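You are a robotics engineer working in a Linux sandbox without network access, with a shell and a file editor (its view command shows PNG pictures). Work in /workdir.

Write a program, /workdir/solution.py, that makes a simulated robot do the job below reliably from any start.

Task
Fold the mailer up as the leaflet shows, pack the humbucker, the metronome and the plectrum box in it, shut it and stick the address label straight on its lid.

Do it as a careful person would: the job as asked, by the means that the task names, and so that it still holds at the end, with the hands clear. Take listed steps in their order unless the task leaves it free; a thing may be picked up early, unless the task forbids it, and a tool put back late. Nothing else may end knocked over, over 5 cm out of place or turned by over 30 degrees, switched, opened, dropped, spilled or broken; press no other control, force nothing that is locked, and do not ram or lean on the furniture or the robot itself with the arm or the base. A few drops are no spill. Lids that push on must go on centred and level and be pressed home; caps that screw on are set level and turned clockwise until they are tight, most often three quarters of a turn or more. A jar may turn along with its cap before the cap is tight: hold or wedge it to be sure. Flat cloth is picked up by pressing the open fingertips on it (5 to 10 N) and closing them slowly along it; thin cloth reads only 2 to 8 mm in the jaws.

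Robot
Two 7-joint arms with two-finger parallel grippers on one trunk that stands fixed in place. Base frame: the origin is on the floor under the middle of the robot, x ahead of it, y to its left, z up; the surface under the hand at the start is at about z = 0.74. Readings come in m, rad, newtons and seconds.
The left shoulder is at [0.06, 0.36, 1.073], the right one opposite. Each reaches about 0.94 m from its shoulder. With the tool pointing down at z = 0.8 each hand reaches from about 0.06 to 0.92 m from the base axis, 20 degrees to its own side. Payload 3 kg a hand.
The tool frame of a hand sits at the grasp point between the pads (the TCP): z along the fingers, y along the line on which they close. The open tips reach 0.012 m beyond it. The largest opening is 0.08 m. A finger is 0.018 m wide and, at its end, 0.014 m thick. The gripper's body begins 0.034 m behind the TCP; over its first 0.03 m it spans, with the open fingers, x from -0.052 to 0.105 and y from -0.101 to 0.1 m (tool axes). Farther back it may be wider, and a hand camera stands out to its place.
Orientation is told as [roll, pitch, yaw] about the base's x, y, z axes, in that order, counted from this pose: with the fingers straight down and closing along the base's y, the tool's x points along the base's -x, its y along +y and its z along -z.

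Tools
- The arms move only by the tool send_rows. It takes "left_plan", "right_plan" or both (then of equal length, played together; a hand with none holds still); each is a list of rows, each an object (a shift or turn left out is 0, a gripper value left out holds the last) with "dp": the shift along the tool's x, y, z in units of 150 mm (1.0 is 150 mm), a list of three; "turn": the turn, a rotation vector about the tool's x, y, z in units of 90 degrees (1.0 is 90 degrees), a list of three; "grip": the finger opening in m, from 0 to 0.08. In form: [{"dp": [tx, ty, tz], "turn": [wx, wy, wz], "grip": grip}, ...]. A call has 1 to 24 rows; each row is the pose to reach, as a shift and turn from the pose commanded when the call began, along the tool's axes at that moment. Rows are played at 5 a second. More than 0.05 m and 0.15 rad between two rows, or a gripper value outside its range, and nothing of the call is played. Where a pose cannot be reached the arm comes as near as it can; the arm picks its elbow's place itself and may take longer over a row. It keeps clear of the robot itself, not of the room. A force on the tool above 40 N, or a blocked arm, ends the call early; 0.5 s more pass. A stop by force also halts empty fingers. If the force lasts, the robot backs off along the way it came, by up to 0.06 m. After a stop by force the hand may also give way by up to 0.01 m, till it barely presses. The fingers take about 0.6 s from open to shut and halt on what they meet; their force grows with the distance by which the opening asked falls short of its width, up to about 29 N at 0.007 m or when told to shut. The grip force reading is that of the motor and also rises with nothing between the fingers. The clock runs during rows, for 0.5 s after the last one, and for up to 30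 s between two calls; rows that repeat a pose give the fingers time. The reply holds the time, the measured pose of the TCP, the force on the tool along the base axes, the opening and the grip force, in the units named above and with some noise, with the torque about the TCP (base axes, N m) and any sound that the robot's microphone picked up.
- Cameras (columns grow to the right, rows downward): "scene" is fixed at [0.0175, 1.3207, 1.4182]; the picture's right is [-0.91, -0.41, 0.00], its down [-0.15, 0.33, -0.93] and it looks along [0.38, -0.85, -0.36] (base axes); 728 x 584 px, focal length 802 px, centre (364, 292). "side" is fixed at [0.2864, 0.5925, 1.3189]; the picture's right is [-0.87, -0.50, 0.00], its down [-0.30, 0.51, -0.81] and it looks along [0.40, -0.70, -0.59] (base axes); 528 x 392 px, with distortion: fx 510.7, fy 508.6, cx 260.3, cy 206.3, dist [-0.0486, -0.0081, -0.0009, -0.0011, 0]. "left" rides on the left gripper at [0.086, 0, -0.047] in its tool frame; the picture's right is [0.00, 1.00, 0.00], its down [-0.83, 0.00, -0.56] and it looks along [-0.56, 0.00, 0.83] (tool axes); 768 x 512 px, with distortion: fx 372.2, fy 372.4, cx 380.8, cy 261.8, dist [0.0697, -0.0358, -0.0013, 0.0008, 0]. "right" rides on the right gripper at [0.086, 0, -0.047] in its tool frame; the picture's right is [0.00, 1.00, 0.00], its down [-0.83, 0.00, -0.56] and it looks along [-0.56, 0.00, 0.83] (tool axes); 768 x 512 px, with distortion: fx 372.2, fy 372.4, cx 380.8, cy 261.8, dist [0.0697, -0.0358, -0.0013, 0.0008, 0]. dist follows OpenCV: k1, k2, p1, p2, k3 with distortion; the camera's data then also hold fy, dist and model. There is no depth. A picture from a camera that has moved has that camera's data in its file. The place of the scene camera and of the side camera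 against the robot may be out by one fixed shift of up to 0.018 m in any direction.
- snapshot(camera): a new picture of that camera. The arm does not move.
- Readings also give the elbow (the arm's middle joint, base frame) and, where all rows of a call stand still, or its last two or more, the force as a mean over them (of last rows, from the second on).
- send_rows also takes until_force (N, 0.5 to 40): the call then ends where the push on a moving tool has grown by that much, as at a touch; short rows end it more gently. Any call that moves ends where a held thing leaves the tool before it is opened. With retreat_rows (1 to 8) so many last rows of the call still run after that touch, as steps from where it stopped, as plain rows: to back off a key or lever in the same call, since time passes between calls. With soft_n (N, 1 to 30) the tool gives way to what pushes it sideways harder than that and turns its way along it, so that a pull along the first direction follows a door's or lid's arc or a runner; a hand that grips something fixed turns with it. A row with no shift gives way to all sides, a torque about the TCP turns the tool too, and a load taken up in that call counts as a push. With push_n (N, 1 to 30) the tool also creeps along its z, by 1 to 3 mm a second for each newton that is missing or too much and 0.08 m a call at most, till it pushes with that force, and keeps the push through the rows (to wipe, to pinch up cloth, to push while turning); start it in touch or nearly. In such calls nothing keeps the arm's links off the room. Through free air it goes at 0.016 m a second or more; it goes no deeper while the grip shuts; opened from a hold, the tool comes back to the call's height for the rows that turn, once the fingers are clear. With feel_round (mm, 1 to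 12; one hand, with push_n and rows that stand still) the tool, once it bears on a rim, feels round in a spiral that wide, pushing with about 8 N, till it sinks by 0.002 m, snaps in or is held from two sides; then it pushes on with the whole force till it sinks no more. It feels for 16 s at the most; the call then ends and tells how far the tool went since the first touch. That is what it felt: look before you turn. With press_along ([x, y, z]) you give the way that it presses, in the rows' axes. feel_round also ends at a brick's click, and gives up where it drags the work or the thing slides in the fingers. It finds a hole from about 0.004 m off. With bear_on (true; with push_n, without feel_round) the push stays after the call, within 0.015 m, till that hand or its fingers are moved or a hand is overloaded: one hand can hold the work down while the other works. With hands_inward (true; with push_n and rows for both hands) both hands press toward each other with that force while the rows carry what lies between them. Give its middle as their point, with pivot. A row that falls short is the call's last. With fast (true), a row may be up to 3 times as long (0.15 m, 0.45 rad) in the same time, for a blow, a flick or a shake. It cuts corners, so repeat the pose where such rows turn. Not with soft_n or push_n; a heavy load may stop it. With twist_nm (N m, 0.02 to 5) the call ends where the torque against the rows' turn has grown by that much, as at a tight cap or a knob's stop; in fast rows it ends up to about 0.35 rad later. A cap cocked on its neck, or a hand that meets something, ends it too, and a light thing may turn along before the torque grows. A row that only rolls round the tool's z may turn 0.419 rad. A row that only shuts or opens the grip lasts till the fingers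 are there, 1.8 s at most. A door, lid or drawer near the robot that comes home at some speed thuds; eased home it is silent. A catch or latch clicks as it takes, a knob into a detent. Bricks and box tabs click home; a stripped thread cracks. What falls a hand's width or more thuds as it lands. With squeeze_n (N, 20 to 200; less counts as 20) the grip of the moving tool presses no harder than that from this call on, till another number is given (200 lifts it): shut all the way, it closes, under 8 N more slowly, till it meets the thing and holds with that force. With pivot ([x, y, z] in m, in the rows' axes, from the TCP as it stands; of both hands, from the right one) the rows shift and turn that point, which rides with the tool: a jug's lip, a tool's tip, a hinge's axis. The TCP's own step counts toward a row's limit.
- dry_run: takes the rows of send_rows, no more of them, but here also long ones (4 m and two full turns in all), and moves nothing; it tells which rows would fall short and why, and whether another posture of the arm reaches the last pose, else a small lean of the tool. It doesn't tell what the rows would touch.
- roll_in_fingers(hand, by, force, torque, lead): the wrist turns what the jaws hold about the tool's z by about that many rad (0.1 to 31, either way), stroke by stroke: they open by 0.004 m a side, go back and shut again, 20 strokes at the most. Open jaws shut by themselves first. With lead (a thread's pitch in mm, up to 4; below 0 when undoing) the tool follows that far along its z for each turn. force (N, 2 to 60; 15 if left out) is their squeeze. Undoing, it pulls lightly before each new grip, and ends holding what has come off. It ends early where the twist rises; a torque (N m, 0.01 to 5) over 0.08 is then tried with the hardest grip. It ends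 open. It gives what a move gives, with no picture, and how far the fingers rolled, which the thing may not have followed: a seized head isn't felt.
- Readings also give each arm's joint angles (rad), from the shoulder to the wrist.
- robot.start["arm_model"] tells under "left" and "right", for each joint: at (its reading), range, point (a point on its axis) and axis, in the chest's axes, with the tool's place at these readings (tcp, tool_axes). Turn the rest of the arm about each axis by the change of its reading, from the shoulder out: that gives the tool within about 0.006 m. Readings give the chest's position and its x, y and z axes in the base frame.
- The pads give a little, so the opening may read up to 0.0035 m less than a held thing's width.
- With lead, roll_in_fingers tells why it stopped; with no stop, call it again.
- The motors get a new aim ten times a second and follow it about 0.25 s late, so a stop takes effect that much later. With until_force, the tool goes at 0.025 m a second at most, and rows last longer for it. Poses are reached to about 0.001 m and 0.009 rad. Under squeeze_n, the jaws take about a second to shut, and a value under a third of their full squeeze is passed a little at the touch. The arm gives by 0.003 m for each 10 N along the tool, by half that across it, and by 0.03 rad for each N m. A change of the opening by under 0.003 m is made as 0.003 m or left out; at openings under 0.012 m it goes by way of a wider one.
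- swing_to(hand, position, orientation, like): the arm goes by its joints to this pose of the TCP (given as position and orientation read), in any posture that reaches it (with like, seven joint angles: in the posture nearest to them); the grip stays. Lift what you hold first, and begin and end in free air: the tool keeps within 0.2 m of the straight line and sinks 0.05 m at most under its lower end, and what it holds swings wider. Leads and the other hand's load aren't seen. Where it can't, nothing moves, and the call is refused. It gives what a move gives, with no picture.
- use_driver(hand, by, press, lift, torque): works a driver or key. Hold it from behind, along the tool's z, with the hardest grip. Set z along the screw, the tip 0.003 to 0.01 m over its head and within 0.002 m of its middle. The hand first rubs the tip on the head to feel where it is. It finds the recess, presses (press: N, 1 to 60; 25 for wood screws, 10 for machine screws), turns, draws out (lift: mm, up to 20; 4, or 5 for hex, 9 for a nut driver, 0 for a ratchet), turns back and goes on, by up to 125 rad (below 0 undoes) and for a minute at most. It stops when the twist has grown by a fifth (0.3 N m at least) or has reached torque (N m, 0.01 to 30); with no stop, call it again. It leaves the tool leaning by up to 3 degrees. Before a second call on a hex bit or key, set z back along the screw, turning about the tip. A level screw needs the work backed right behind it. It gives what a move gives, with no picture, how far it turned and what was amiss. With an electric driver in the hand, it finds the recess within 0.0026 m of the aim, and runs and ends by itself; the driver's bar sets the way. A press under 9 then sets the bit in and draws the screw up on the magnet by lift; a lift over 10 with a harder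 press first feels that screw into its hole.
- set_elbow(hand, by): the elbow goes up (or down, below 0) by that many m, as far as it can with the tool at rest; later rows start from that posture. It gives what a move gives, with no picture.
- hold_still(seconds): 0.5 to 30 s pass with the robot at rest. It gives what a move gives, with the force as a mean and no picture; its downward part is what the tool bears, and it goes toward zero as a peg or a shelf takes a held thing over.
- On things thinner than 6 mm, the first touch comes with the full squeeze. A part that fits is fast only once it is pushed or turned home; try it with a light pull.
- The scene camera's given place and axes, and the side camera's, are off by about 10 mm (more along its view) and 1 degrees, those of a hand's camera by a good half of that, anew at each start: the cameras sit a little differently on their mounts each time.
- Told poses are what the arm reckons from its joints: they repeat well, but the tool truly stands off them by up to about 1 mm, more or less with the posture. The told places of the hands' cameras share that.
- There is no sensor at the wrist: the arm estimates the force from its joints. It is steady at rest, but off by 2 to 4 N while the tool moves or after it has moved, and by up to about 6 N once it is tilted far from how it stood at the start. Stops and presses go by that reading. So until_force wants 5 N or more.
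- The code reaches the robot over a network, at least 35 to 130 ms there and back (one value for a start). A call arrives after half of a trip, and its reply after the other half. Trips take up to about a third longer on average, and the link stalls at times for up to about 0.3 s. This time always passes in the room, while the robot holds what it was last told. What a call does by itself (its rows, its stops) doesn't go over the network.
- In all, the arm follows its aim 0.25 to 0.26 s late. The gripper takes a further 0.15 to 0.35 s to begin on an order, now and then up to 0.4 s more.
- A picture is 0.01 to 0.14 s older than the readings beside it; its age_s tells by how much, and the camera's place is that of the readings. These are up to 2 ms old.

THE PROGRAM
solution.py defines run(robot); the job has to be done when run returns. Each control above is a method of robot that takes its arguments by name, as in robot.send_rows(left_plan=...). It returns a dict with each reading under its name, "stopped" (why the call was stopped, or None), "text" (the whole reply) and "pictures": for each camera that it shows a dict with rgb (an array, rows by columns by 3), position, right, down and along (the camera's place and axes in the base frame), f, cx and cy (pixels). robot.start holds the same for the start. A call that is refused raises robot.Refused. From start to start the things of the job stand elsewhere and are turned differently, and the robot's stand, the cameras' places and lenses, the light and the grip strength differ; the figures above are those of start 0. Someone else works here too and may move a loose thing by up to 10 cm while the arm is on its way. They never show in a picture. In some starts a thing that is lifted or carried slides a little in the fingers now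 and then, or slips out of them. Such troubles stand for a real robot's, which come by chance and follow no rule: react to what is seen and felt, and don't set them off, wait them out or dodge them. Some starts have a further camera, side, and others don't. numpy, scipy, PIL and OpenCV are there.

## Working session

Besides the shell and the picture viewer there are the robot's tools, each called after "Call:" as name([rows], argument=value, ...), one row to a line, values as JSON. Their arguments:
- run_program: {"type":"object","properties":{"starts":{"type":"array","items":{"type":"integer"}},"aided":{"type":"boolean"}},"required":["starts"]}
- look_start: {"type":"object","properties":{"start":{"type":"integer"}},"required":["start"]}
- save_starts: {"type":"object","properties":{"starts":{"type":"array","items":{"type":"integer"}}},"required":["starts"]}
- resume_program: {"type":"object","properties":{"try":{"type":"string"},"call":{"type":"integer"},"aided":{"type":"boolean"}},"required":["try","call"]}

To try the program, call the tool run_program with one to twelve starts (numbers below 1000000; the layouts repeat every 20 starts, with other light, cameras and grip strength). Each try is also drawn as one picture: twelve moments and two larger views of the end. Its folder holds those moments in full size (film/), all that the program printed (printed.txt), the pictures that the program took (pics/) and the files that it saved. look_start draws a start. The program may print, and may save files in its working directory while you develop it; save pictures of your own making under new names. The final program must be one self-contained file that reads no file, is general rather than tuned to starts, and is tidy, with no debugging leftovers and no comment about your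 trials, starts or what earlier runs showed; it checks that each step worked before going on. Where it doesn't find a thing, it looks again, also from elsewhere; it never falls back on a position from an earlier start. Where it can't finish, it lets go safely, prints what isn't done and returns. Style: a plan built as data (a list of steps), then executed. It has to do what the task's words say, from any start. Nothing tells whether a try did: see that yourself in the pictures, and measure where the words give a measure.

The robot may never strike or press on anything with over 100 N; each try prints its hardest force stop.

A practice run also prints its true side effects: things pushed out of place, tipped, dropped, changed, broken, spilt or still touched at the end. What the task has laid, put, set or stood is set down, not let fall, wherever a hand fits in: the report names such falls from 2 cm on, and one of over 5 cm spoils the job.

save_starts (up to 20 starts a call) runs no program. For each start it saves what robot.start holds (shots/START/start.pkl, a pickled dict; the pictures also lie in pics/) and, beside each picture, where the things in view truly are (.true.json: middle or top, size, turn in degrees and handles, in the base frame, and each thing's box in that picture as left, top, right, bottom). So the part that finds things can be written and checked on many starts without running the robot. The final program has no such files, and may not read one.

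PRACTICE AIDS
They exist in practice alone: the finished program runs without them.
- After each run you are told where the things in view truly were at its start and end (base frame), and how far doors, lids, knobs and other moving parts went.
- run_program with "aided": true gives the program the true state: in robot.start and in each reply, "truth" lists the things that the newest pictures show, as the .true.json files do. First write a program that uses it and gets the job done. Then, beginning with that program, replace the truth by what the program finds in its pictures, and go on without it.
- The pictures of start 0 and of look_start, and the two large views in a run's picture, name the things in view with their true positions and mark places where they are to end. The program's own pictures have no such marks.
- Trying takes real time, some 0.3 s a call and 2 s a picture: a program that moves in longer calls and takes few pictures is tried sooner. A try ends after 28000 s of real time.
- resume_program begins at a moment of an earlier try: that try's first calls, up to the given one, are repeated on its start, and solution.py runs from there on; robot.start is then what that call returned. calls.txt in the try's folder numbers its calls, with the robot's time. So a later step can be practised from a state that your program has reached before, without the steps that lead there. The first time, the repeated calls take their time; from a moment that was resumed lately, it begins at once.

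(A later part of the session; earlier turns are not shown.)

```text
start 265: the program ran to its end; ended at 1287 s after 769 calls; force stops 0; side effects: none; picture: runs/093_start265/film.png
truly, at the start (base frame, m): mailer middle [0.435, -0.168, 0.741], turned -80.0 degrees; humbucker middle [0.404, 0.271, 0.75], turned 83.0 degrees; mailer inside top [0.439, -0.167, 0.743], turned -80.0 degrees; metronome middle [0.59, 0.141, 0.749], turned 119.0 degrees; plectrum box middle [0.439, 0.181, 0.749], turned -26.0 degrees; address label middle [0.362, -0.435, 0.816], turned -105.0 degrees; mailer right back ear middle [0.531, -0.27, 0.741], turned to 0.0 degrees (shut 90.0, open 0.0); mailer right outer wall middle [0.457, -0.291, 0.741], turned to -0.0 degrees (shut 90.0, open 0.0); mailer right wall top middle [0.462, -0.321, 0.741], turned to -0.0 degrees (shut 90.0, open 0.0); mailer right lid wing middle [0.606, -0.245, 0.741], turned to 0.0 degrees (shut 90.0, open 0.0); mailer right inner wall middle [0.467, -0.349, 0.741], turned to 0.0 degrees (shut 90.0, open 0.0); mailer left lid wing middle [0.569, -0.037, 0.741], turned to 0.0 degrees (shut 90.0, open 0.0); mailer back wall middle [0.512, -0.154, 0.741], turned to -0.0 degrees (shut 90.0, open 0.0); mailer left back ear middle [0.49, -0.039, 0.741], turned to 0.0 degrees (shut 90.0, open 0.0); label feeder middle [0.413, -0.449, 0.777], turned -105.0 degrees; mailer right front ear middle [0.38, -0.297, 0.741], turned to -0.0 degrees (shut 90.0, open 0.0)
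truly, at the end (base frame, m): mailer middle [0.509, 0.059, 0.741], turned -89.0 degrees; humbucker middle [0.509, 0.1, 0.753], turned 2.0 degrees; mailer inside top [0.513, 0.059, 0.743], turned -89.0 degrees; metronome middle [0.533, 0.03, 0.752], turned 91.0 degrees; plectrum box middle [0.493, 0.03, 0.752], turned 91.0 degrees; address label middle [0.518, 0.041, 0.794], turned -88.0 degrees; mailer left wall top middle [0.506, 0.154, 0.794], turned to 94.2 degrees (shut 90.0, open 0.0); mailer right wall top middle [0.511, -0.036, 0.794], turned to 90.7 degrees (shut 90.0, open 0.0); mailer left outer wall middle [0.506, 0.158, 0.768], turned to 89.5 degrees (shut 90.0, open 0.0); mailer right outer wall middle [0.511, -0.039, 0.768], turned to 89.5 degrees (shut 90.0, open 0.0); mailer left lid wing middle [0.507, 0.145, 0.773], turned to 94.6 degrees (shut 90.0, open 0.0); mailer right lid wing middle [0.511, -0.026, 0.773], turned to 95.1 degrees (shut 90.0, open 0.0); mailer right inner wall middle [0.511, -0.032, 0.769], turned to 88.5 degrees (shut 90.0, open 0.0); mailer left inner wall middle [0.506, 0.151, 0.768], turned to 85.0 degrees (shut 90.0, open 0.0); mailer left back ear middle [0.535, 0.155, 0.766], turned to 89.4 degrees (shut 90.0, open 0.0); mailer left front ear middle [0.477, 0.154, 0.767], turned to 89.4 degrees (shut 90.0, open 0.0)
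truly, parts that move: mailer right back ear turns from 90 (shut) to 0 (open) degrees: 0 at the start, -1 to 146.6 on the way, 89.4 at the end; mailer right outer wall turns from 90 (shut) to 0 (open) degrees: -0 at the start, -0 to 90.5 on the way, 89.5 at the end; mailer right wall top turns from 90 (shut) to 0 (open) degrees: -0 at the start, -0 to 98.9 on the way, 90.7 at the end; mailer right lid wing turns from 90 (shut) to 0 (open) degrees: 0 at the start, 0 to 160.9 on the way, 95.1 at the end; mailer right inner wall turns from 90 (shut) to 0 (open) degrees: 0 at the start, 0 to 106.7 on the way, 88.5 at the end; mailer left lid wing turns from 90 (shut) to 0 (open) degrees: 0 at the start, -0.6 to 160.6 on the way, 94.6 at the end; mailer back wall turns from 90 (shut) to 0 (open) degrees: -0 at the start, -2.1 to 91.6 on the way, 91.1 at the end; mailer left back ear turns from 90 (shut) to 0 (open) degrees: 0 at the start, -5.1 to 139.7 on the way, 89.4 at the end
The mailer is packed, shut and labelled.

start 266: the program ran to its end; ended at 845 s after 547 calls; force stops 0; side effects: none; picture: runs/093_start266/film.png
truly, at the start (base frame, m): mailer middle [0.57, 0.076, 0.741], turned 58.0 degrees; humbucker middle [0.42, 0.393, 0.75], turned -110.0 degrees; mailer inside top [0.567, 0.078, 0.743], turned 58.0 degrees; metronome middle [0.507, 0.339, 0.749], turned -128.0 degrees; plectrum box middle [0.61, 0.375, 0.749], turned 12.0 degrees; address label middle [0.483, -0.409, 0.816], turned -61.0 degrees; mailer left front ear middle [0.573, -0.064, 0.741], turned to -0.0 degrees (shut 90.0, open 0.0); power lead middle [0.475, 0.472, 0.742]; mailer right lid wing middle [0.495, 0.248, 0.741], turned to 0.0 degrees (shut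 90.0, open 0.0); mailer left wall top middle [0.488, -0.055, 0.741], turned to -0.0 degrees (shut 90.0, open 0.0); mailer left outer wall middle [0.504, -0.03, 0.741], turned to -0.0 degrees (shut 90.0, open 0.0); mailer left inner wall middle [0.473, -0.08, 0.741], turned to 0.0 degrees (shut 90.0, open 0.0); power plug middle [0.587, 0.451, 0.745], turned 90.0 degrees; mailer tuck flap middle [0.378, 0.196, 0.741], turned to -0.0 degrees (shut 90.0, open 0.0); mailer front wall middle [0.636, 0.035, 0.741], turned to 0.0 degrees (shut 90.0, open 0.0); mailer right back ear middle [0.568, 0.216, 0.741], turned to 0.0 degrees (shut 90.0, open 0.0)
truly, at the end (base frame, m): mailer middle [0.51, 0.061, 0.741], turned -90.0 degrees; humbucker middle [0.42, 0.393, 0.75], turned -110.0 degrees; mailer inside top [0.514, 0.061, 0.743], turned -90.0 degrees; metronome middle [0.52, 0.409, 0.749], turned -165.0 degrees; plectrum box middle [0.61, 0.375, 0.749], turned 12.0 degrees; address label middle [0.483, -0.409, 0.816], turned -61.0 degrees; mailer left lid wing middle [0.56, 0.166, 0.845], turned to -1.3 degrees (shut 90.0, open 0.0); mailer tuck flap middle [0.553, 0.06, 0.917], turned to -0.5 degrees (shut 90.0, open 0.0); mailer left wall top middle [0.511, 0.156, 0.795], turned to 87.0 degrees (shut 90.0, open 0.0); mailer lid middle [0.559, 0.06, 0.844], turned to 5.6 degrees (shut 90.0, open 0.0); mailer left outer wall middle [0.511, 0.159, 0.768], turned to 89.5 degrees (shut 90.0, open 0.0); mailer right lid wing middle [0.558, -0.046, 0.845], turned to 0.1 degrees (shut 90.0, open 0.0); mailer left front ear middle [0.481, 0.156, 0.767], turned to 89.4 degrees (shut 90.0, open 0.0); mailer left inner wall middle [0.511, 0.152, 0.769], turned to 92.2 degrees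 (shut 90.0, open 0.0); mailer left back ear middle [0.54, 0.156, 0.767], turned to 89.4 degrees (shut 90.0, open 0.0); label feeder middle [0.53, -0.384, 0.777], turned -61.0 degrees
truly, parts that move: mailer left front ear turns from 90 (shut) to 0 (open) degrees: -0 at the start, -0.8 to 152.9 on the way, 89.4 at the end; mailer right lid wing turns from 90 (shut) to 0 (open) degrees: 0 at the start, 0 to 0.2 on the way, 0.1 at the end; mailer left wall top turns from 90 (shut) to 0 (open) degrees: -0 at the start, -1.6 to 88 on the way, 87 at the end; mailer left outer wall turns from 90 (shut) to 0 (open) degrees: -0 at the start, -0.5 to 90.6 on the way, 89.5 at the end; mailer left inner wall turns from 90 (shut) to 0 (open) degrees: 0 at the start, -0.4 to 110.6 on the way, 92.2 at the end; mailer tuck flap turns from 90 (shut) to 0 (open) degrees: -0 at the start, -0.6 to 1.5 on the way, -0.5 at the end; mailer front wall turns from 90 (shut) to 0 (open) degrees: 0 at the start, -3.1 to 134.6 on the way, 89.8 at the end; mailer right back ear turns from 90 (shut) to 0 (open) degrees: 0 at the start, -1 to 146.9 on the way, 89.4 at the end
Trouble while trying to pack the humbucker: the humbucker is not in sight
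Trouble while trying to pack the humbucker: the humbucker is not in sight
Trouble while trying to pack the humbucker: the humbucker is not in sight
Trouble while trying to pack the humbucker: the humbucker is not in sight
Not done: pack the humbucker, pack the metronome, push the metronome to the back, pack the plectrum box, fold the lid's left wing, fold the lid's right wing, crease the tuck flap, fold the tuck flap, shut the lid, lay the label on the lid, press the label on straight

start 267: the program ran to its end; ended at 1109 s after 671 calls; force stops 0; side effects: none; picture: runs/093_start267/film.png
truly, at the start (base frame, m): mailer middle [0.446, -0.117, 0.741], turned -113.0 degrees; humbucker middle [0.549, 0.197, 0.75], turned 87.0 degrees; mailer inside top [0.449, -0.118, 0.743], turned -113.0 degrees; metronome middle [0.435, 0.356, 0.749], turned 5.0 degrees; plectrum box middle [0.611, 0.312, 0.749], turned -25.0 degrees; address label middle [0.581, -0.386, 0.816], turned -61.0 degrees; label feeder middle [0.628, -0.361, 0.777], turned -61.0 degrees; power plug middle [0.537, 0.401, 0.745], turned 90.0 degrees; power plug middle [0.537, 0.443, 0.745], turned 90.0 degrees; mailer right lid wing middle [0.547, -0.275, 0.741], turned to 0.0 degrees (shut 90.0, open 0.0); mailer right back ear middle [0.471, -0.254, 0.741], turned to 0.0 degrees (shut 90.0, open 0.0); mailer lid middle [0.588, -0.177, 0.741], turned to -0.0 degrees (shut 90.0, open 0.0); mailer tuck flap middle [0.655, -0.205, 0.741], turned to -0.0 degrees (shut 90.0, open 0.0); patch plug middle [0.544, 0.487, 0.746], turned 90.0 degrees; power lead middle [0.425, 0.422, 0.742]; mailer back wall middle [0.518, -0.147, 0.741], turned to -0.0 degrees (shut 90.0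, open 0.0)
truly, at the end (base frame, m): mailer middle [0.506, 0.058, 0.741], turned -88.0 degrees; humbucker middle [0.508, 0.104, 0.753], turned -179.0 degrees; mailer inside top [0.51, 0.059, 0.743], turned -88.0 degrees; metronome middle [0.533, 0.032, 0.752], turned 92.0 degrees; plectrum box middle [0.493, 0.03, 0.752], turned -88.0 degrees; address label middle [0.504, 0.041, 0.794], turned -88.0 degrees; mailer right wall top middle [0.509, -0.037, 0.794], turned to 91.0 degrees (shut 90.0, open 0.0); mailer left wall top middle [0.503, 0.154, 0.794], turned to 94.8 degrees (shut 90.0, open 0.0); mailer right outer wall middle [0.51, -0.04, 0.768], turned to 89.5 degrees (shut 90.0, open 0.0); mailer left outer wall middle [0.503, 0.157, 0.768], turned to 89.5 degrees (shut 90.0, open 0.0); mailer right lid wing middle [0.51, -0.027, 0.773], turned to 94.1 degrees (shut 90.0, open 0.0); mailer left lid wing middle [0.504, 0.144, 0.773], turned to 93.5 degrees (shut 90.0, open 0.0); mailer right inner wall middle [0.509, -0.033, 0.769], turned to 88.2 degrees (shut 90.0, open 0.0); mailer left inner wall middle [0.503, 0.15, 0.768], turned to 84.4 degrees (shut 90.0, open 0.0); mailer right front ear middle [0.48, -0.038, 0.767], turned to 89.4 degrees (shut 90.0, open 0.0); mailer right back ear middle [0.538, -0.036, 0.766], turned to 89.4 degrees (shut 90.0, open 0.0)
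truly, parts that move: mailer right lid wing turns from 90 (shut) to 0 (open) degrees: 0 at the start, 0 to 160.4 on the way, 94.1 at the end; mailer right back ear turns from 90 (shut) to 0 (open) degrees: 0 at the start, -1 to 146.3 on the way, 89.4 at the end; mailer lid turns from 90 (shut) to 0 (open) degrees: -0 at the start, -0 to 91.5 on the way, 91.5 at the end; mailer tuck flap turns from 90 (shut) to 0 (open) degrees: -0 at the start, -0.4 to 114.9 on the way, 88 at the end; mailer back wall turns from 90 (shut) to 0 (open) degrees: -0 at the start, -0.2 to 91.4 on the way, 91.1 at the end; mailer right outer wall turns from 90 (shut) to 0 (open) degrees: -0 at the start, -0 to 90.5 on the way, 89.5 at the end; mailer right wall top turns from 90 (shut) to 0 (open) degrees: -0 at the start, -0 to 99.4 on the way, 91 at the end; mailer left inner wall turns from 90 (shut) to 0 (open) degrees: 0 at the start, -0.2 to 110.8 on the way, 84.4 at the end
The mailer is packed, shut and labelled.

start 268: the program ran to its end; ended at 1126 s after 677 calls; force stops 0; side effects: none; picture: runs/093_start268/film.png
truly, at the start (base frame, m): mailer middle [0.582, -0.034, 0.741], turned -98.0 degrees; humbucker middle [0.574, 0.282, 0.75], turned -160.0 degrees; mailer inside top [0.586, -0.035, 0.743], turned -98.0 degrees; metronome middle [0.74, 0.198, 0.749], turned 95.0 degrees; plectrum box middle [0.475, 0.196, 0.749], turned -135.0 degrees; address label middle [0.494, -0.453, 0.816], turned -56.0 degrees; power lead middle [0.525, 0.422, 0.742]; mailer left inner wall middle [0.608, 0.148, 0.741], turned to 0.0 degrees (shut 90.0, open 0.0); mailer left front ear middle [0.523, 0.093, 0.741], turned to -0.0 degrees (shut 90.0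, open 0.0); mailer left wall top middle [0.604, 0.119, 0.741], turned to -0.0 degrees (shut 90.0, open 0.0); power plug middle [0.637, 0.401, 0.745], turned 90.0 degrees; mailer left outer wall middle [0.6, 0.089, 0.741], turned to -0.0 degrees (shut 90.0, open 0.0); power plug middle [0.637, 0.443, 0.745], turned 90.0 degrees; patch lead middle [0.523, 0.509, 0.743]; mailer right outer wall middle [0.564, -0.158, 0.741], turned to -0.0 degrees (shut 90.0, open 0.0); mailer right wall top middle [0.559, -0.188, 0.741], turned to -0.0 degrees (shut 90.0, open 0.0)
truly, at the end (base frame, m): mailer middle [0.52, 0.06, 0.741], turned -90.0 degrees; humbucker middle [0.522, 0.106, 0.753], turned -179.0 degrees; mailer inside top [0.524, 0.06, 0.743], turned -90.0 degrees; metronome middle [0.542, 0.032, 0.752], turned 89.0 degrees; plectrum box middle [0.503, 0.031, 0.752], turned -91.0 degrees; address label middle [0.516, 0.044, 0.794], turned -90.0 degrees; mailer right wall top middle [0.52, -0.035, 0.794], turned to 90.9 degrees (shut 90.0, open 0.0); mailer left wall top middle [0.521, 0.155, 0.794], turned to 94.5 degrees (shut 90.0, open 0.0); mailer right outer wall middle [0.52, -0.039, 0.768], turned to 89.5 degrees (shut 90.0, open 0.0); mailer left outer wall middle [0.521, 0.158, 0.768], turned to 89.5 degrees (shut 90.0, open 0.0); mailer left lid wing middle [0.521, 0.146, 0.773], turned to 92.9 degrees (shut 90.0, open 0.0); mailer right lid wing middle [0.52, -0.026, 0.773], turned to 94.6 degrees (shut 90.0, open 0.0); mailer right inner wall middle [0.52, -0.032, 0.769], turned to 88.3 degrees (shut 90.0, open 0.0); mailer left inner wall middle [0.521, 0.151, 0.768], turned to 84.7 degrees (shut 90.0, open 0.0); mailer left front ear middle [0.491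, 0.155, 0.767], turned to 89.4 degrees (shut 90.0, open 0.0); mailer right back ear middle [0.548, -0.035, 0.766], turned to 89.4 degrees (shut 90.0, open 0.0)
truly, parts that move: mailer left inner wall turns from 90 (shut) to 0 (open) degrees: 0 at the start, -0.2 to 109.9 on the way, 84.7 at the end; mailer left front ear turns from 90 (shut) to 0 (open) degrees: -0 at the start, -0.3 to 153.1 on the way, 89.4 at the end; mailer left wall top turns from 90 (shut) to 0 (open) degrees: -0 at the start, -0.4 to 95.3 on the way, 94.5 at the end; mailer left outer wall turns from 90 (shut) to 0 (open) degrees: -0 at the start, -0.2 to 90.6 on the way, 89.5 at the end; mailer right outer wall turns from 90 (shut) to 0 (open) degrees: -0 at the start, -0 to 90.5 on the way, 89.5 at the end; mailer right wall top turns from 90 (shut) to 0 (open) degrees: -0 at the start, -0 to 99.5 on the way, 90.9 at the end; mailer right front ear turns from 90 (shut) to 0 (open) degrees: -0 at the start, -0 to 153.1 on the way, 89.4 at the end; mailer right inner wall turns from 90 (shut) to 0 (open) degrees: 0 at the start, 0 to 108.5 on the way, 88.3 at the end
The mailer is packed, shut and labelled.

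start 269: the program ran to its end; ended at 1157 s after 671 calls; force stops 0; side effects: none; picture: runs/093_start269/film.png
truly, at the start (base frame, m): mailer middle [0.509, -0.061, 0.741], turned 40.0 degrees; humbucker middle [0.526, 0.279, 0.75], turned -17.0 degrees; mailer inside top [0.507, -0.058, 0.743], turned 40.0 degrees; metronome middle [0.417, 0.269, 0.749], turned -151.0 degrees; plectrum box middle [0.742, 0.317, 0.749], turned -160.0 degrees; address label middle [0.631, -0.321, 0.816], turned -90.0 degrees; mailer left front ear middle [0.47, -0.195, 0.741], turned to -0.0 degrees (shut 90.0, open 0.0); mailer front wall middle [0.56, -0.12, 0.741], turned to 0.0 degrees (shut 90.0, open 0.0); mailer left outer wall middle [0.414, -0.142, 0.741], turned to -0.0 degrees (shut 90.0, open 0.0); label feeder middle [0.684, -0.321, 0.777], turned -90.0 degrees; mailer left wall top middle [0.392, -0.161, 0.741], turned to 0.0 degrees (shut 90.0, open 0.0); mailer left inner wall middle [0.37, -0.18, 0.741], turned to 0.0 degrees (shut 90.0, open 0.0); mailer left back ear middle [0.371, -0.078, 0.741], turned to 0.0 degrees (shut 90.0, open 0.0); mailer right front ear middle [0.648, -0.043, 0.741], turned to -0.0 degrees (shut 90.0, open 0.0); mailer back wall middle [0.459, -0.001, 0.741], turned to -0.0 degrees (shut 90.0, open 0.0); mailer right lid wing middle [0.489, 0.126, 0.741], turned to 0.0 degrees (shut 90.0, open 0.0)
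truly, at the end (base frame, m): mailer middle [0.514, 0.059, 0.741], turned -90.0 degrees; humbucker middle [0.516, 0.105, 0.753], turned -1.0 degrees; mailer inside top [0.518, 0.059, 0.743], turned -90.0 degrees; metronome middle [0.537, 0.032, 0.752], turned -91.0 degrees; plectrum box middle [0.496, 0.03, 0.752], turned -91.0 degrees; address label middle [0.512, 0.044, 0.794], turned -90.0 degrees; mailer right wall top middle [0.513, -0.037, 0.794], turned to 91.0 degrees (shut 90.0, open 0.0); mailer left wall top middle [0.514, 0.154, 0.794], turned to 94.6 degrees (shut 90.0, open 0.0); mailer right outer wall middle [0.513, -0.04, 0.768], turned to 89.5 degrees (shut 90.0, open 0.0); mailer left outer wall middle [0.514, 0.157, 0.768], turned to 89.5 degrees (shut 90.0, open 0.0); mailer right lid wing middle [0.514, -0.027, 0.773], turned to 93.9 degrees (shut 90.0, open 0.0); mailer left lid wing middle [0.515, 0.144, 0.773], turned to 94.3 degrees (shut 90.0, open 0.0); mailer right inner wall middle [0.513, -0.033, 0.769], turned to 88.2 degrees (shut 90.0, open 0.0); mailer left inner wall middle [0.514, 0.15, 0.768], turned to 84.6 degrees (shut 90.0, open 0.0); mailer right front ear middle [0.484, -0.036, 0.767], turned to 89.4 degrees (shut 90.0, open 0.0); mailer left front ear middle [0.485, 0.154, 0.767], turned to 89.4 degrees (shut 90.0, open 0.0)
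truly, parts that move: mailer left front ear turns from 90 (shut) to 0 (open) degrees: -0 at the start, -1.6 to 152.3 on the way, 89.4 at the end; mailer front wall turns from 90 (shut) to 0 (open) degrees: 0 at the start, -3.2 to 135 on the way, 89.3 at the end; mailer left outer wall turns from 90 (shut) to 0 (open) degrees: -0 at the start, -0.4 to 90.6 on the way, 89.5 at the end; mailer left wall top turns from 90 (shut) to 0 (open) degrees: 0 at the start, -0.4 to 95.4 on the way, 94.6 at the end; mailer left inner wall turns from 90 (shut) to 0 (open) degrees: 0 at the start, -0.3 to 113.2 on the way, 84.6 at the end; mailer left back ear turns from 90 (shut) to 0 (open) degrees: 0 at the start, -5.1 to 135.9 on the way, 89.4 at the end; mailer right front ear turns from 90 (shut) to 0 (open) degrees: -0 at the start, -0.3 to 152.5 on the way, 89.4 at the end; mailer back wall turns from 90 (shut) to 0 (open) degrees: -0 at the start, -0.7 to 91.3 on the way, 91.2 at the end
The mailer is packed, shut and labelled.

start 270: the program ran to its end; ended at 1172 s after 684 calls; force stops 0; side effects: none; picture: runs/093_start270/film.png
truly, at the start (base frame, m): mailer middle [0.551, -0.023, 0.741], turned -122.0 degrees; humbucker middle [0.472, 0.196, 0.75], turned 29.0 degrees; mailer inside top [0.555, -0.025, 0.743], turned -122.0 degrees; metronome middle [0.501, 0.335, 0.749], turned 74.0 degrees; plectrum box middle [0.65, 0.274, 0.749], turned -156.0 degrees; address label middle [0.629, -0.36, 0.816], turned -70.0 degrees; mailer left inner wall middle [0.647, 0.133, 0.741], turned to 0.0 degrees (shut 90.0, open 0.0); mailer right lid wing middle [0.628, -0.195, 0.741], turned to 0.0 degrees (shut 90.0, open 0.0); mailer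 left front ear middle [0.547, 0.117, 0.741], turned to -0.0 degrees (shut 90.0, open 0.0); mailer left wall top middle [0.632, 0.109, 0.741], turned to -0.0 degrees (shut 90.0, open 0.0); power plug middle [0.587, 0.451, 0.745], turned 90.0 degrees; mailer right back ear middle [0.555, -0.163, 0.741], turned to 0.0 degrees (shut 90.0, open 0.0); label feeder middle [0.679, -0.342, 0.777], turned -70.0 degrees; mailer lid middle [0.683, -0.104, 0.741], turned to -0.0 degrees (shut 90.0, open 0.0); mailer left outer wall middle [0.616, 0.083, 0.741], turned to -0.0 degrees (shut 90.0, open 0.0); mailer back wall middle [0.618, -0.064, 0.741], turned to -0.0 degrees (shut 90.0, open 0.0)
truly, at the end (base frame, m): mailer middle [0.517, 0.057, 0.741], turned -91.0 degrees; humbucker middle [0.519, 0.098, 0.753], turned -1.0 degrees; mailer inside top [0.521, 0.057, 0.743], turned -91.0 degrees; metronome middle [0.539, 0.029, 0.752], turned 89.0 degrees; plectrum box middle [0.5, 0.029, 0.752], turned -92.0 degrees; address label middle [0.515, 0.042, 0.794], turned -91.0 degrees; mailer right wall top middle [0.515, -0.038, 0.794], turned to 91.5 degrees (shut 90.0, open 0.0); mailer left wall top middle [0.519, 0.153, 0.794], turned to 94.5 degrees (shut 90.0, open 0.0); mailer right outer wall middle [0.515, -0.041, 0.768], turned to 89.5 degrees (shut 90.0, open 0.0); mailer left outer wall middle [0.519, 0.156, 0.768], turned to 89.5 degrees (shut 90.0, open 0.0); mailer right lid wing middle [0.516, -0.028, 0.773], turned to 95.1 degrees (shut 90.0, open 0.0); mailer left lid wing middle [0.52, 0.143, 0.773], turned to 94.0 degrees (shut 90.0, open 0.0); mailer right inner wall middle [0.515, -0.034, 0.769], turned to 87.7 degrees (shut 90.0, open 0.0); mailer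 left inner wall middle [0.519, 0.149, 0.768], turned to 84.7 degrees (shut 90.0, open 0.0); mailer left front ear middle [0.49, 0.153, 0.767], turned to 89.4 degrees (shut 90.0, open 0.0); mailer right front ear middle [0.486, -0.037, 0.767], turned to 89.4 degrees (shut 90.0, open 0.0)
truly, parts that move: mailer left inner wall turns from 90 (shut) to 0 (open) degrees: 0 at the start, 0 to 111.1 on the way, 84.7 at the end; mailer right lid wing turns from 90 (shut) to 0 (open) degrees: 0 at the start, 0 to 160.9 on the way, 95.1 at the end; mailer left front ear turns from 90 (shut) to 0 (open) degrees: -0 at the start, -1.6 to 149 on the way, 89.4 at the end; mailer left wall top turns from 90 (shut) to 0 (open) degrees: -0 at the start, -0.4 to 95.2 on the way, 94.5 at the end; mailer right back ear turns from 90 (shut) to 0 (open) degrees: 0 at the start, -1 to 147.4 on the way, 89.4 at the end; mailer lid turns from 90 (shut) to 0 (open) degrees: -0 at the start, -0 to 91.5 on the way, 91.5 at the end; mailer left outer wall turns from 90 (shut) to 0 (open) degrees: -0 at the start, -0.1 to 90.6 on the way, 89.5 at the end; mailer back wall turns from 90 (shut) to 0 (open) degrees: -0 at the start, -0.3 to 91.6 on the way, 91.2 at the end
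The mailer is packed, shut and labelled.

start 273: the program ran to its end; ended at 1093 s after 678 calls; force stops 0; side effects: none; picture: runs/093_start273/film.png
truly, at the start (base frame, m): mailer middle [0.514, 0.023, 0.741], turned -116.0 degrees; humbucker middle [0.411, 0.292, 0.75], turned -28.0 degrees; mailer inside top [0.518, 0.021, 0.743], turned -116.0 degrees; metronome middle [0.52, 0.319, 0.749], turned -143.0 degrees; plectrum box middle [0.693, 0.203, 0.749], turned -66.0 degrees; address label middle [0.588, -0.298, 0.816], turned -106.0 degrees; mailer right back ear middle [0.531, -0.116, 0.741], turned to 0.0 degrees (shut 90.0, open 0.0); mailer right lid wing middle [0.606, -0.141, 0.741], turned to 0.0 degrees (shut 90.0, open 0.0); mailer right outer wall middle [0.459, -0.089, 0.741], turned to -0.0 degrees (shut 90.0, open 0.0); mailer right wall top middle [0.446, -0.116, 0.741], turned to -0.0 degrees (shut 90.0, open 0.0); mailer right inner wall middle [0.433, -0.142, 0.741], turned to 0.0 degrees (shut 90.0, open 0.0); mailer left front ear middle [0.498, 0.162, 0.741], turned to -0.0 degrees (shut 90.0, open 0.0); mailer back wall middle [0.584, -0.012, 0.741], turned to -0.0 degrees (shut 90.0, open 0.0); mailer lid middle [0.653, -0.045, 0.741], turned to -0.0 degrees (shut 90.0, open 0.0); mailer right front ear middle [0.394, -0.048, 0.741], turned to -0.0 degrees (shut 90.0, open 0.0); mailer left inner wall middle [0.596, 0.188, 0.741], turned to 0.0 degrees (shut 90.0, open 0.0)
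truly, at the end (base frame, m): mailer middle [0.514, 0.06, 0.741], turned -90.0 degrees; humbucker middle [0.517, 0.102, 0.753], turned 1.0 degrees; mailer inside top [0.518, 0.06, 0.743], turned -90.0 degrees; metronome middle [0.537, 0.032, 0.752], turned -90.0 degrees; plectrum box middle [0.497, 0.032, 0.752], turned -90.0 degrees; address label middle [0.513, 0.042, 0.794], turned -90.0 degrees; mailer left wall top middle [0.514, 0.156, 0.794], turned to 94.2 degrees (shut 90.0, open 0.0); mailer right wall top middle [0.514, -0.035, 0.794], turned to 91.4 degrees (shut 90.0, open 0.0); mailer left outer wall middle [0.514, 0.159, 0.768], turned to 89.5 degrees (shut 90.0, open 0.0); mailer left lid wing middle [0.515, 0.146, 0.773], turned to 94.1 degrees (shut 90.0, open 0.0); mailer right outer wall middle [0.514, -0.038, 0.768], turned to 89.5 degrees (shut 90.0, open 0.0); mailer left inner wall middle [0.514, 0.152, 0.768], turned to 85.0 degrees (shut 90.0, open 0.0); mailer right lid wing middle [0.515, -0.025, 0.773], turned to 93.9 degrees (shut 90.0, open 0.0); mailer left front ear middle [0.485, 0.156, 0.767], turned to 89.4 degrees (shut 90.0, open 0.0); mailer right inner wall middle [0.514, -0.031, 0.769], turned to 87.8 degrees (shut 90.0, open 0.0); mailer left back ear middle [0.543, 0.156, 0.766], turned to 89.4 degrees (shut 90.0, open 0.0)
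truly, parts that move: mailer right back ear turns from 90 (shut) to 0 (open) degrees: 0 at the start, -1 to 146.9 on the way, 89.4 at the end; mailer right lid wing turns from 90 (shut) to 0 (open) degrees: 0 at the start, -0.5 to 163 on the way, 93.9 at the end; mailer right outer wall turns from 90 (shut) to 0 (open) degrees: -0 at the start, -0 to 90.5 on the way, 89.5 at the end; mailer right wall top turns from 90 (shut) to 0 (open) degrees: -0 at the start, -0 to 99.4 on the way, 91.4 at the end; mailer right inner wall turns from 90 (shut) to 0 (open) degrees: 0 at the start, 0 to 109.1 on the way, 87.8 at the end; mailer left front ear turns from 90 (shut) to 0 (open) degrees: -0 at the start, -0.9 to 148.6 on the way, 89.4 at the end; mailer back wall turns from 90 (shut) to 0 (open) degrees: -0 at the start, -0 to 91.3 on the way, 91.2 at the end; mailer lid turns from 90 (shut) to 0 (open) degrees: -0 at the start, -0 to 91.5 on the way, 91.5 at the end
The mailer is packed, shut and labelled.

start 276: the program ran to its end; ended at 1320 s after 794 calls; force stops 0; side effects: none; picture: runs/093_start276/film.png
truly, at the start (base frame, m): mailer middle [0.567, -0.014, 0.741], turned 96.0 degrees; humbucker middle [0.402, 0.231, 0.75], turned -131.0 degrees; mailer inside top [0.563, -0.014, 0.743], turned 96.0 degrees; metronome middle [0.55, 0.338, 0.749], turned 68.0 degrees; plectrum box middle [0.652, 0.234, 0.749], turned -86.0 degrees; address label middle [0.423, -0.272, 0.816], turned -91.0 degrees; mailer left outer wall middle [0.579, -0.138, 0.741], turned to -0.0 degrees (shut 90.0, open 0.0); mailer left back ear middle [0.502, -0.138, 0.741], turned to 0.0 degrees (shut 90.0, open 0.0); mailer left wall top middle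 [0.582, -0.168, 0.741], turned to -0.0 degrees (shut 90.0, open 0.0); mailer left inner wall middle [0.585, -0.197, 0.741], turned to 0.0 degrees (shut 90.0, open 0.0); mailer back wall middle [0.489, -0.021, 0.741], turned to -0.0 degrees (shut 90.0, open 0.0); mailer left front ear middle [0.654, -0.123, 0.741], turned to -0.0 degrees (shut 90.0, open 0.0); label feeder middle [0.476, -0.273, 0.777], turned -91.0 degrees; mailer left lid wing middle [0.423, -0.134, 0.741], turned to 0.0 degrees (shut 90.0, open 0.0); mailer front wall middle [0.644, -0.006, 0.741], turned to 0.0 degrees (shut 90.0, open 0.0); mailer lid middle [0.413, -0.029, 0.741], turned to -0.0 degrees (shut 90.0, open 0.0)
truly, at the end (base frame, m): mailer middle [0.515, 0.065, 0.741], turned -90.0 degrees; humbucker middle [0.517, 0.107, 0.753], turned 180.0 degrees; mailer inside top [0.519, 0.065, 0.743], turned -90.0 degrees; metronome middle [0.539, 0.036, 0.752], turned 89.0 degrees; plectrum box middle [0.499, 0.036, 0.752], turned 89.0 degrees; address label middle [0.513, 0.05, 0.794], turned -91.0 degrees; mailer left wall top middle [0.515, 0.16, 0.794], turned to 94.5 degrees (shut 90.0, open 0.0); mailer right wall top middle [0.515, -0.031, 0.794], turned to 91.0 degrees (shut 90.0, open 0.0); mailer left outer wall middle [0.515, 0.163, 0.768], turned to 89.5 degrees (shut 90.0, open 0.0); mailer right outer wall middle [0.515, -0.034, 0.768], turned to 89.5 degrees (shut 90.0, open 0.0); mailer left lid wing middle [0.516, 0.15, 0.773], turned to 94.4 degrees (shut 90.0, open 0.0); mailer right lid wing middle [0.515, -0.021, 0.773], turned to 94.9 degrees (shut 90.0, open 0.0); mailer left inner wall middle [0.515, 0.156, 0.768], turned to 84.7 degrees (shut 90.0, open 0.0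); mailer right inner wall middle [0.515, -0.027, 0.769], turned to 88.3 degrees (shut 90.0, open 0.0); mailer left front ear middle [0.486, 0.16, 0.767], turned to 89.4 degrees (shut 90.0, open 0.0); mailer right front ear middle [0.485, -0.03, 0.767], turned to 89.4 degrees (shut 90.0, open 0.0)
truly, parts that move: mailer left outer wall turns from 90 (shut) to 0 (open) degrees: -0 at the start, -0.2 to 90.5 on the way, 89.5 at the end; mailer left back ear turns from 90 (shut) to 0 (open) degrees: 0 at the start, -4.9 to 137.5 on the way, 89.4 at the end; mailer left wall top turns from 90 (shut) to 0 (open) degrees: -0 at the start, -0.4 to 95.6 on the way, 94.5 at the end; mailer left inner wall turns from 90 (shut) to 0 (open) degrees: 0 at the start, -0.3 to 114.5 on the way, 84.7 at the end; mailer back wall turns from 90 (shut) to 0 (open) degrees: -0 at the start, -0 to 91.3 on the way, 91.2 at the end; mailer left front ear turns from 90 (shut) to 0 (open) degrees: -0 at the start, -1.7 to 149.6 on the way, 89.4 at the end; mailer left lid wing turns from 90 (shut) to 0 (open) degrees: 0 at the start, 0 to 160.4 on the way, 94.4 at the end; mailer front wall turns from 90 (shut) to 0 (open) degrees: 0 at the start, -2.1 to 135.2 on the way, 89.3 at the end
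The mailer is packed, shut and labelled.

start 278: the program ran to its end; ended at 1175 s after 707 calls; force stops 0; side effects: none; picture: runs/093_start278/film.png
truly, at the start (base frame, m): mailer middle [0.435, 0.084, 0.741], turned -160.0 degrees; humbucker middle [0.349, 0.23, 0.75], turned -87.0 degrees; mailer inside top [0.437, 0.081, 0.743], turned -160.0 degrees; metronome middle [0.416, 0.315, 0.749], turned -84.0 degrees; plectrum box middle [0.304, 0.37, 0.749], turned 167.0 degrees; address label middle [0.423, -0.335, 0.816], turned -93.0 degrees; mailer left lid wing middle [0.588, -0.025, 0.741], turned to 0.0 degrees (shut 90.0, open 0.0); mailer left back ear middle [0.572, 0.052, 0.741], turned to 0.0 degrees (shut 90.0, open 0.0); leaflet middle [0.815, 0.055, 0.873], turned -89.0 degrees; mailer lid middle [0.488, -0.061, 0.741], turned to -0.0 degrees (shut 90.0, open 0.0); mailer back wall middle [0.462, 0.011, 0.741], turned to -0.0 degrees (shut 90.0, open 0.0); mailer tuck flap middle [0.513, -0.129, 0.741], turned to -0.0 degrees (shut 90.0, open 0.0); mailer left outer wall middle [0.553, 0.127, 0.741], turned to -0.0 degrees (shut 90.0, open 0.0); mailer left wall top middle [0.581, 0.137, 0.741], turned to -0.0 degrees (shut 90.0, open 0.0); mailer left inner wall middle [0.608, 0.147, 0.741], turned to -0.0 degrees (shut 90.0, open 0.0); power plug middle [0.487, 0.451, 0.745], turned 90.0 degrees
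truly, at the end (base frame, m): mailer middle [0.516, 0.06, 0.741], turned -91.0 degrees; humbucker middle [0.519, 0.105, 0.753], turned -2.0 degrees; mailer inside top [0.52, 0.06, 0.743], turned -91.0 degrees; metronome middle [0.539, 0.031, 0.752], turned -91.0 degrees; plectrum box middle [0.499, 0.032, 0.752], turned -91.0 degrees; address label middle [0.514, 0.043, 0.794], turned -91.0 degrees; mailer left wall top middle [0.517, 0.155, 0.794], turned to 94.2 degrees (shut 90.0, open 0.0); mailer right wall top middle [0.515, -0.035, 0.794], turned to 92.5 degrees (shut 90.0, open 0.0); mailer left outer wall middle [0.517, 0.159, 0.768], turned to 89.5 degrees (shut 90.0, open 0.0); mailer right outer wall middle [0.515, -0.038, 0.768], turned to 89.5 degrees (shut 90.0, open 0.0); mailer left lid wing middle [0.518, 0.145, 0.773], turned to 95.4 degrees (shut 90.0, open 0.0); mailer right lid wing middle [0.515, -0.025, 0.773], turned to 94.6 degrees (shut 90.0, open 0.0); mailer right inner wall middle [0.515, -0.031, 0.769], turned to 86.7 degrees (shut 90.0, open 0.0); mailer left inner wall middle [0.517, 0.152, 0.768], turned to 85.0 degrees (shut 90.0, open 0.0); mailer left front ear middle [0.488, 0.156, 0.767], turned to 89.4 degrees (shut 90.0, open 0.0); mailer right front ear middle [0.485, -0.035, 0.767], turned to 89.4 degrees (shut 90.0, open 0.0)
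truly, parts that move: mailer left lid wing turns from 90 (shut) to 0 (open) degrees: 0 at the start, -0.8 to 162.3 on the way, 95.4 at the end; mailer left back ear turns from 90 (shut) to 0 (open) degrees: 0 at the start, -5.3 to 139.8 on the way, 89.4 at the end; mailer lid turns from 90 (shut) to 0 (open) degrees: -0 at the start, -0 to 91.5 on the way, 91.5 at the end; mailer back wall turns from 90 (shut) to 0 (open) degrees: -0 at the start, -0.2 to 91.6 on the way, 91.2 at the end; mailer tuck flap turns from 90 (shut) to 0 (open) degrees: -0 at the start, -0.6 to 115.8 on the way, 88 at the end; mailer left outer wall turns from 90 (shut) to 0 (open) degrees: -0 at the start, -0 to 90.5 on the way, 89.5 at the end; mailer left wall top turns from 90 (shut) to 0 (open) degrees: -0 at the start, -0.3 to 95.4 on the way, 94.2 at the end; mailer left inner wall turns from 90 (shut) to 0 (open) degrees: -0 at the start, -0 to 110.7 on the way, 85 at the end
The mailer is packed, shut and labelled.
```

```bash
cd /workdir; ls; ls runs | tail -30; cat runs/093_start266/printed.txt; cat runs/093_start260/printed.txt; diff -r src dev/src_093 && echo same
```

```text
build.sh
dev
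dump.py
last.sh
mk_exp.sh
pics
pq.sh
pr.sh
runs
shots
sim
solution.py
src
start0
tr.sh
v
090_start210
090_start216
091_start222
091_start224
091_start227
091_start229
091_start231
091_start232
091_start233
091_start234
091_start235
091_start237
091_start238
091_start239
092_start240
092_start241
092_start243
092_start244
093_start260
093_start262
093_start264
093_start265
093_start266
093_start267
093_start268
093_start269
093_start270
093_start273
093_start276
093_start278
Trouble while trying to pack the humbucker: the humbucker is not in sight
Trouble while trying to pack the humbucker: the humbucker is not in sight
Trouble while trying to pack the humbucker: the humbucker is not in sight
Trouble while trying to pack the humbucker: the humbucker is not in sight
Not done: pack the humbucker, pack the metronome, push the metronome to the back, pack the plectrum box, fold the lid's left wing, fold the lid's right wing, crease the tuck flap, fold the tuck flap, shut the lid, lay the label on the lid, press the label on straight
Trouble while trying to lay the label on the lid: the label is not in the fingers
Trouble while trying to lay the label on the lid: the label is not in the fingers
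Trouble while trying to lay the label on the lid: the label is not in the fingers
The mailer is packed, shut and labelled.
same
```

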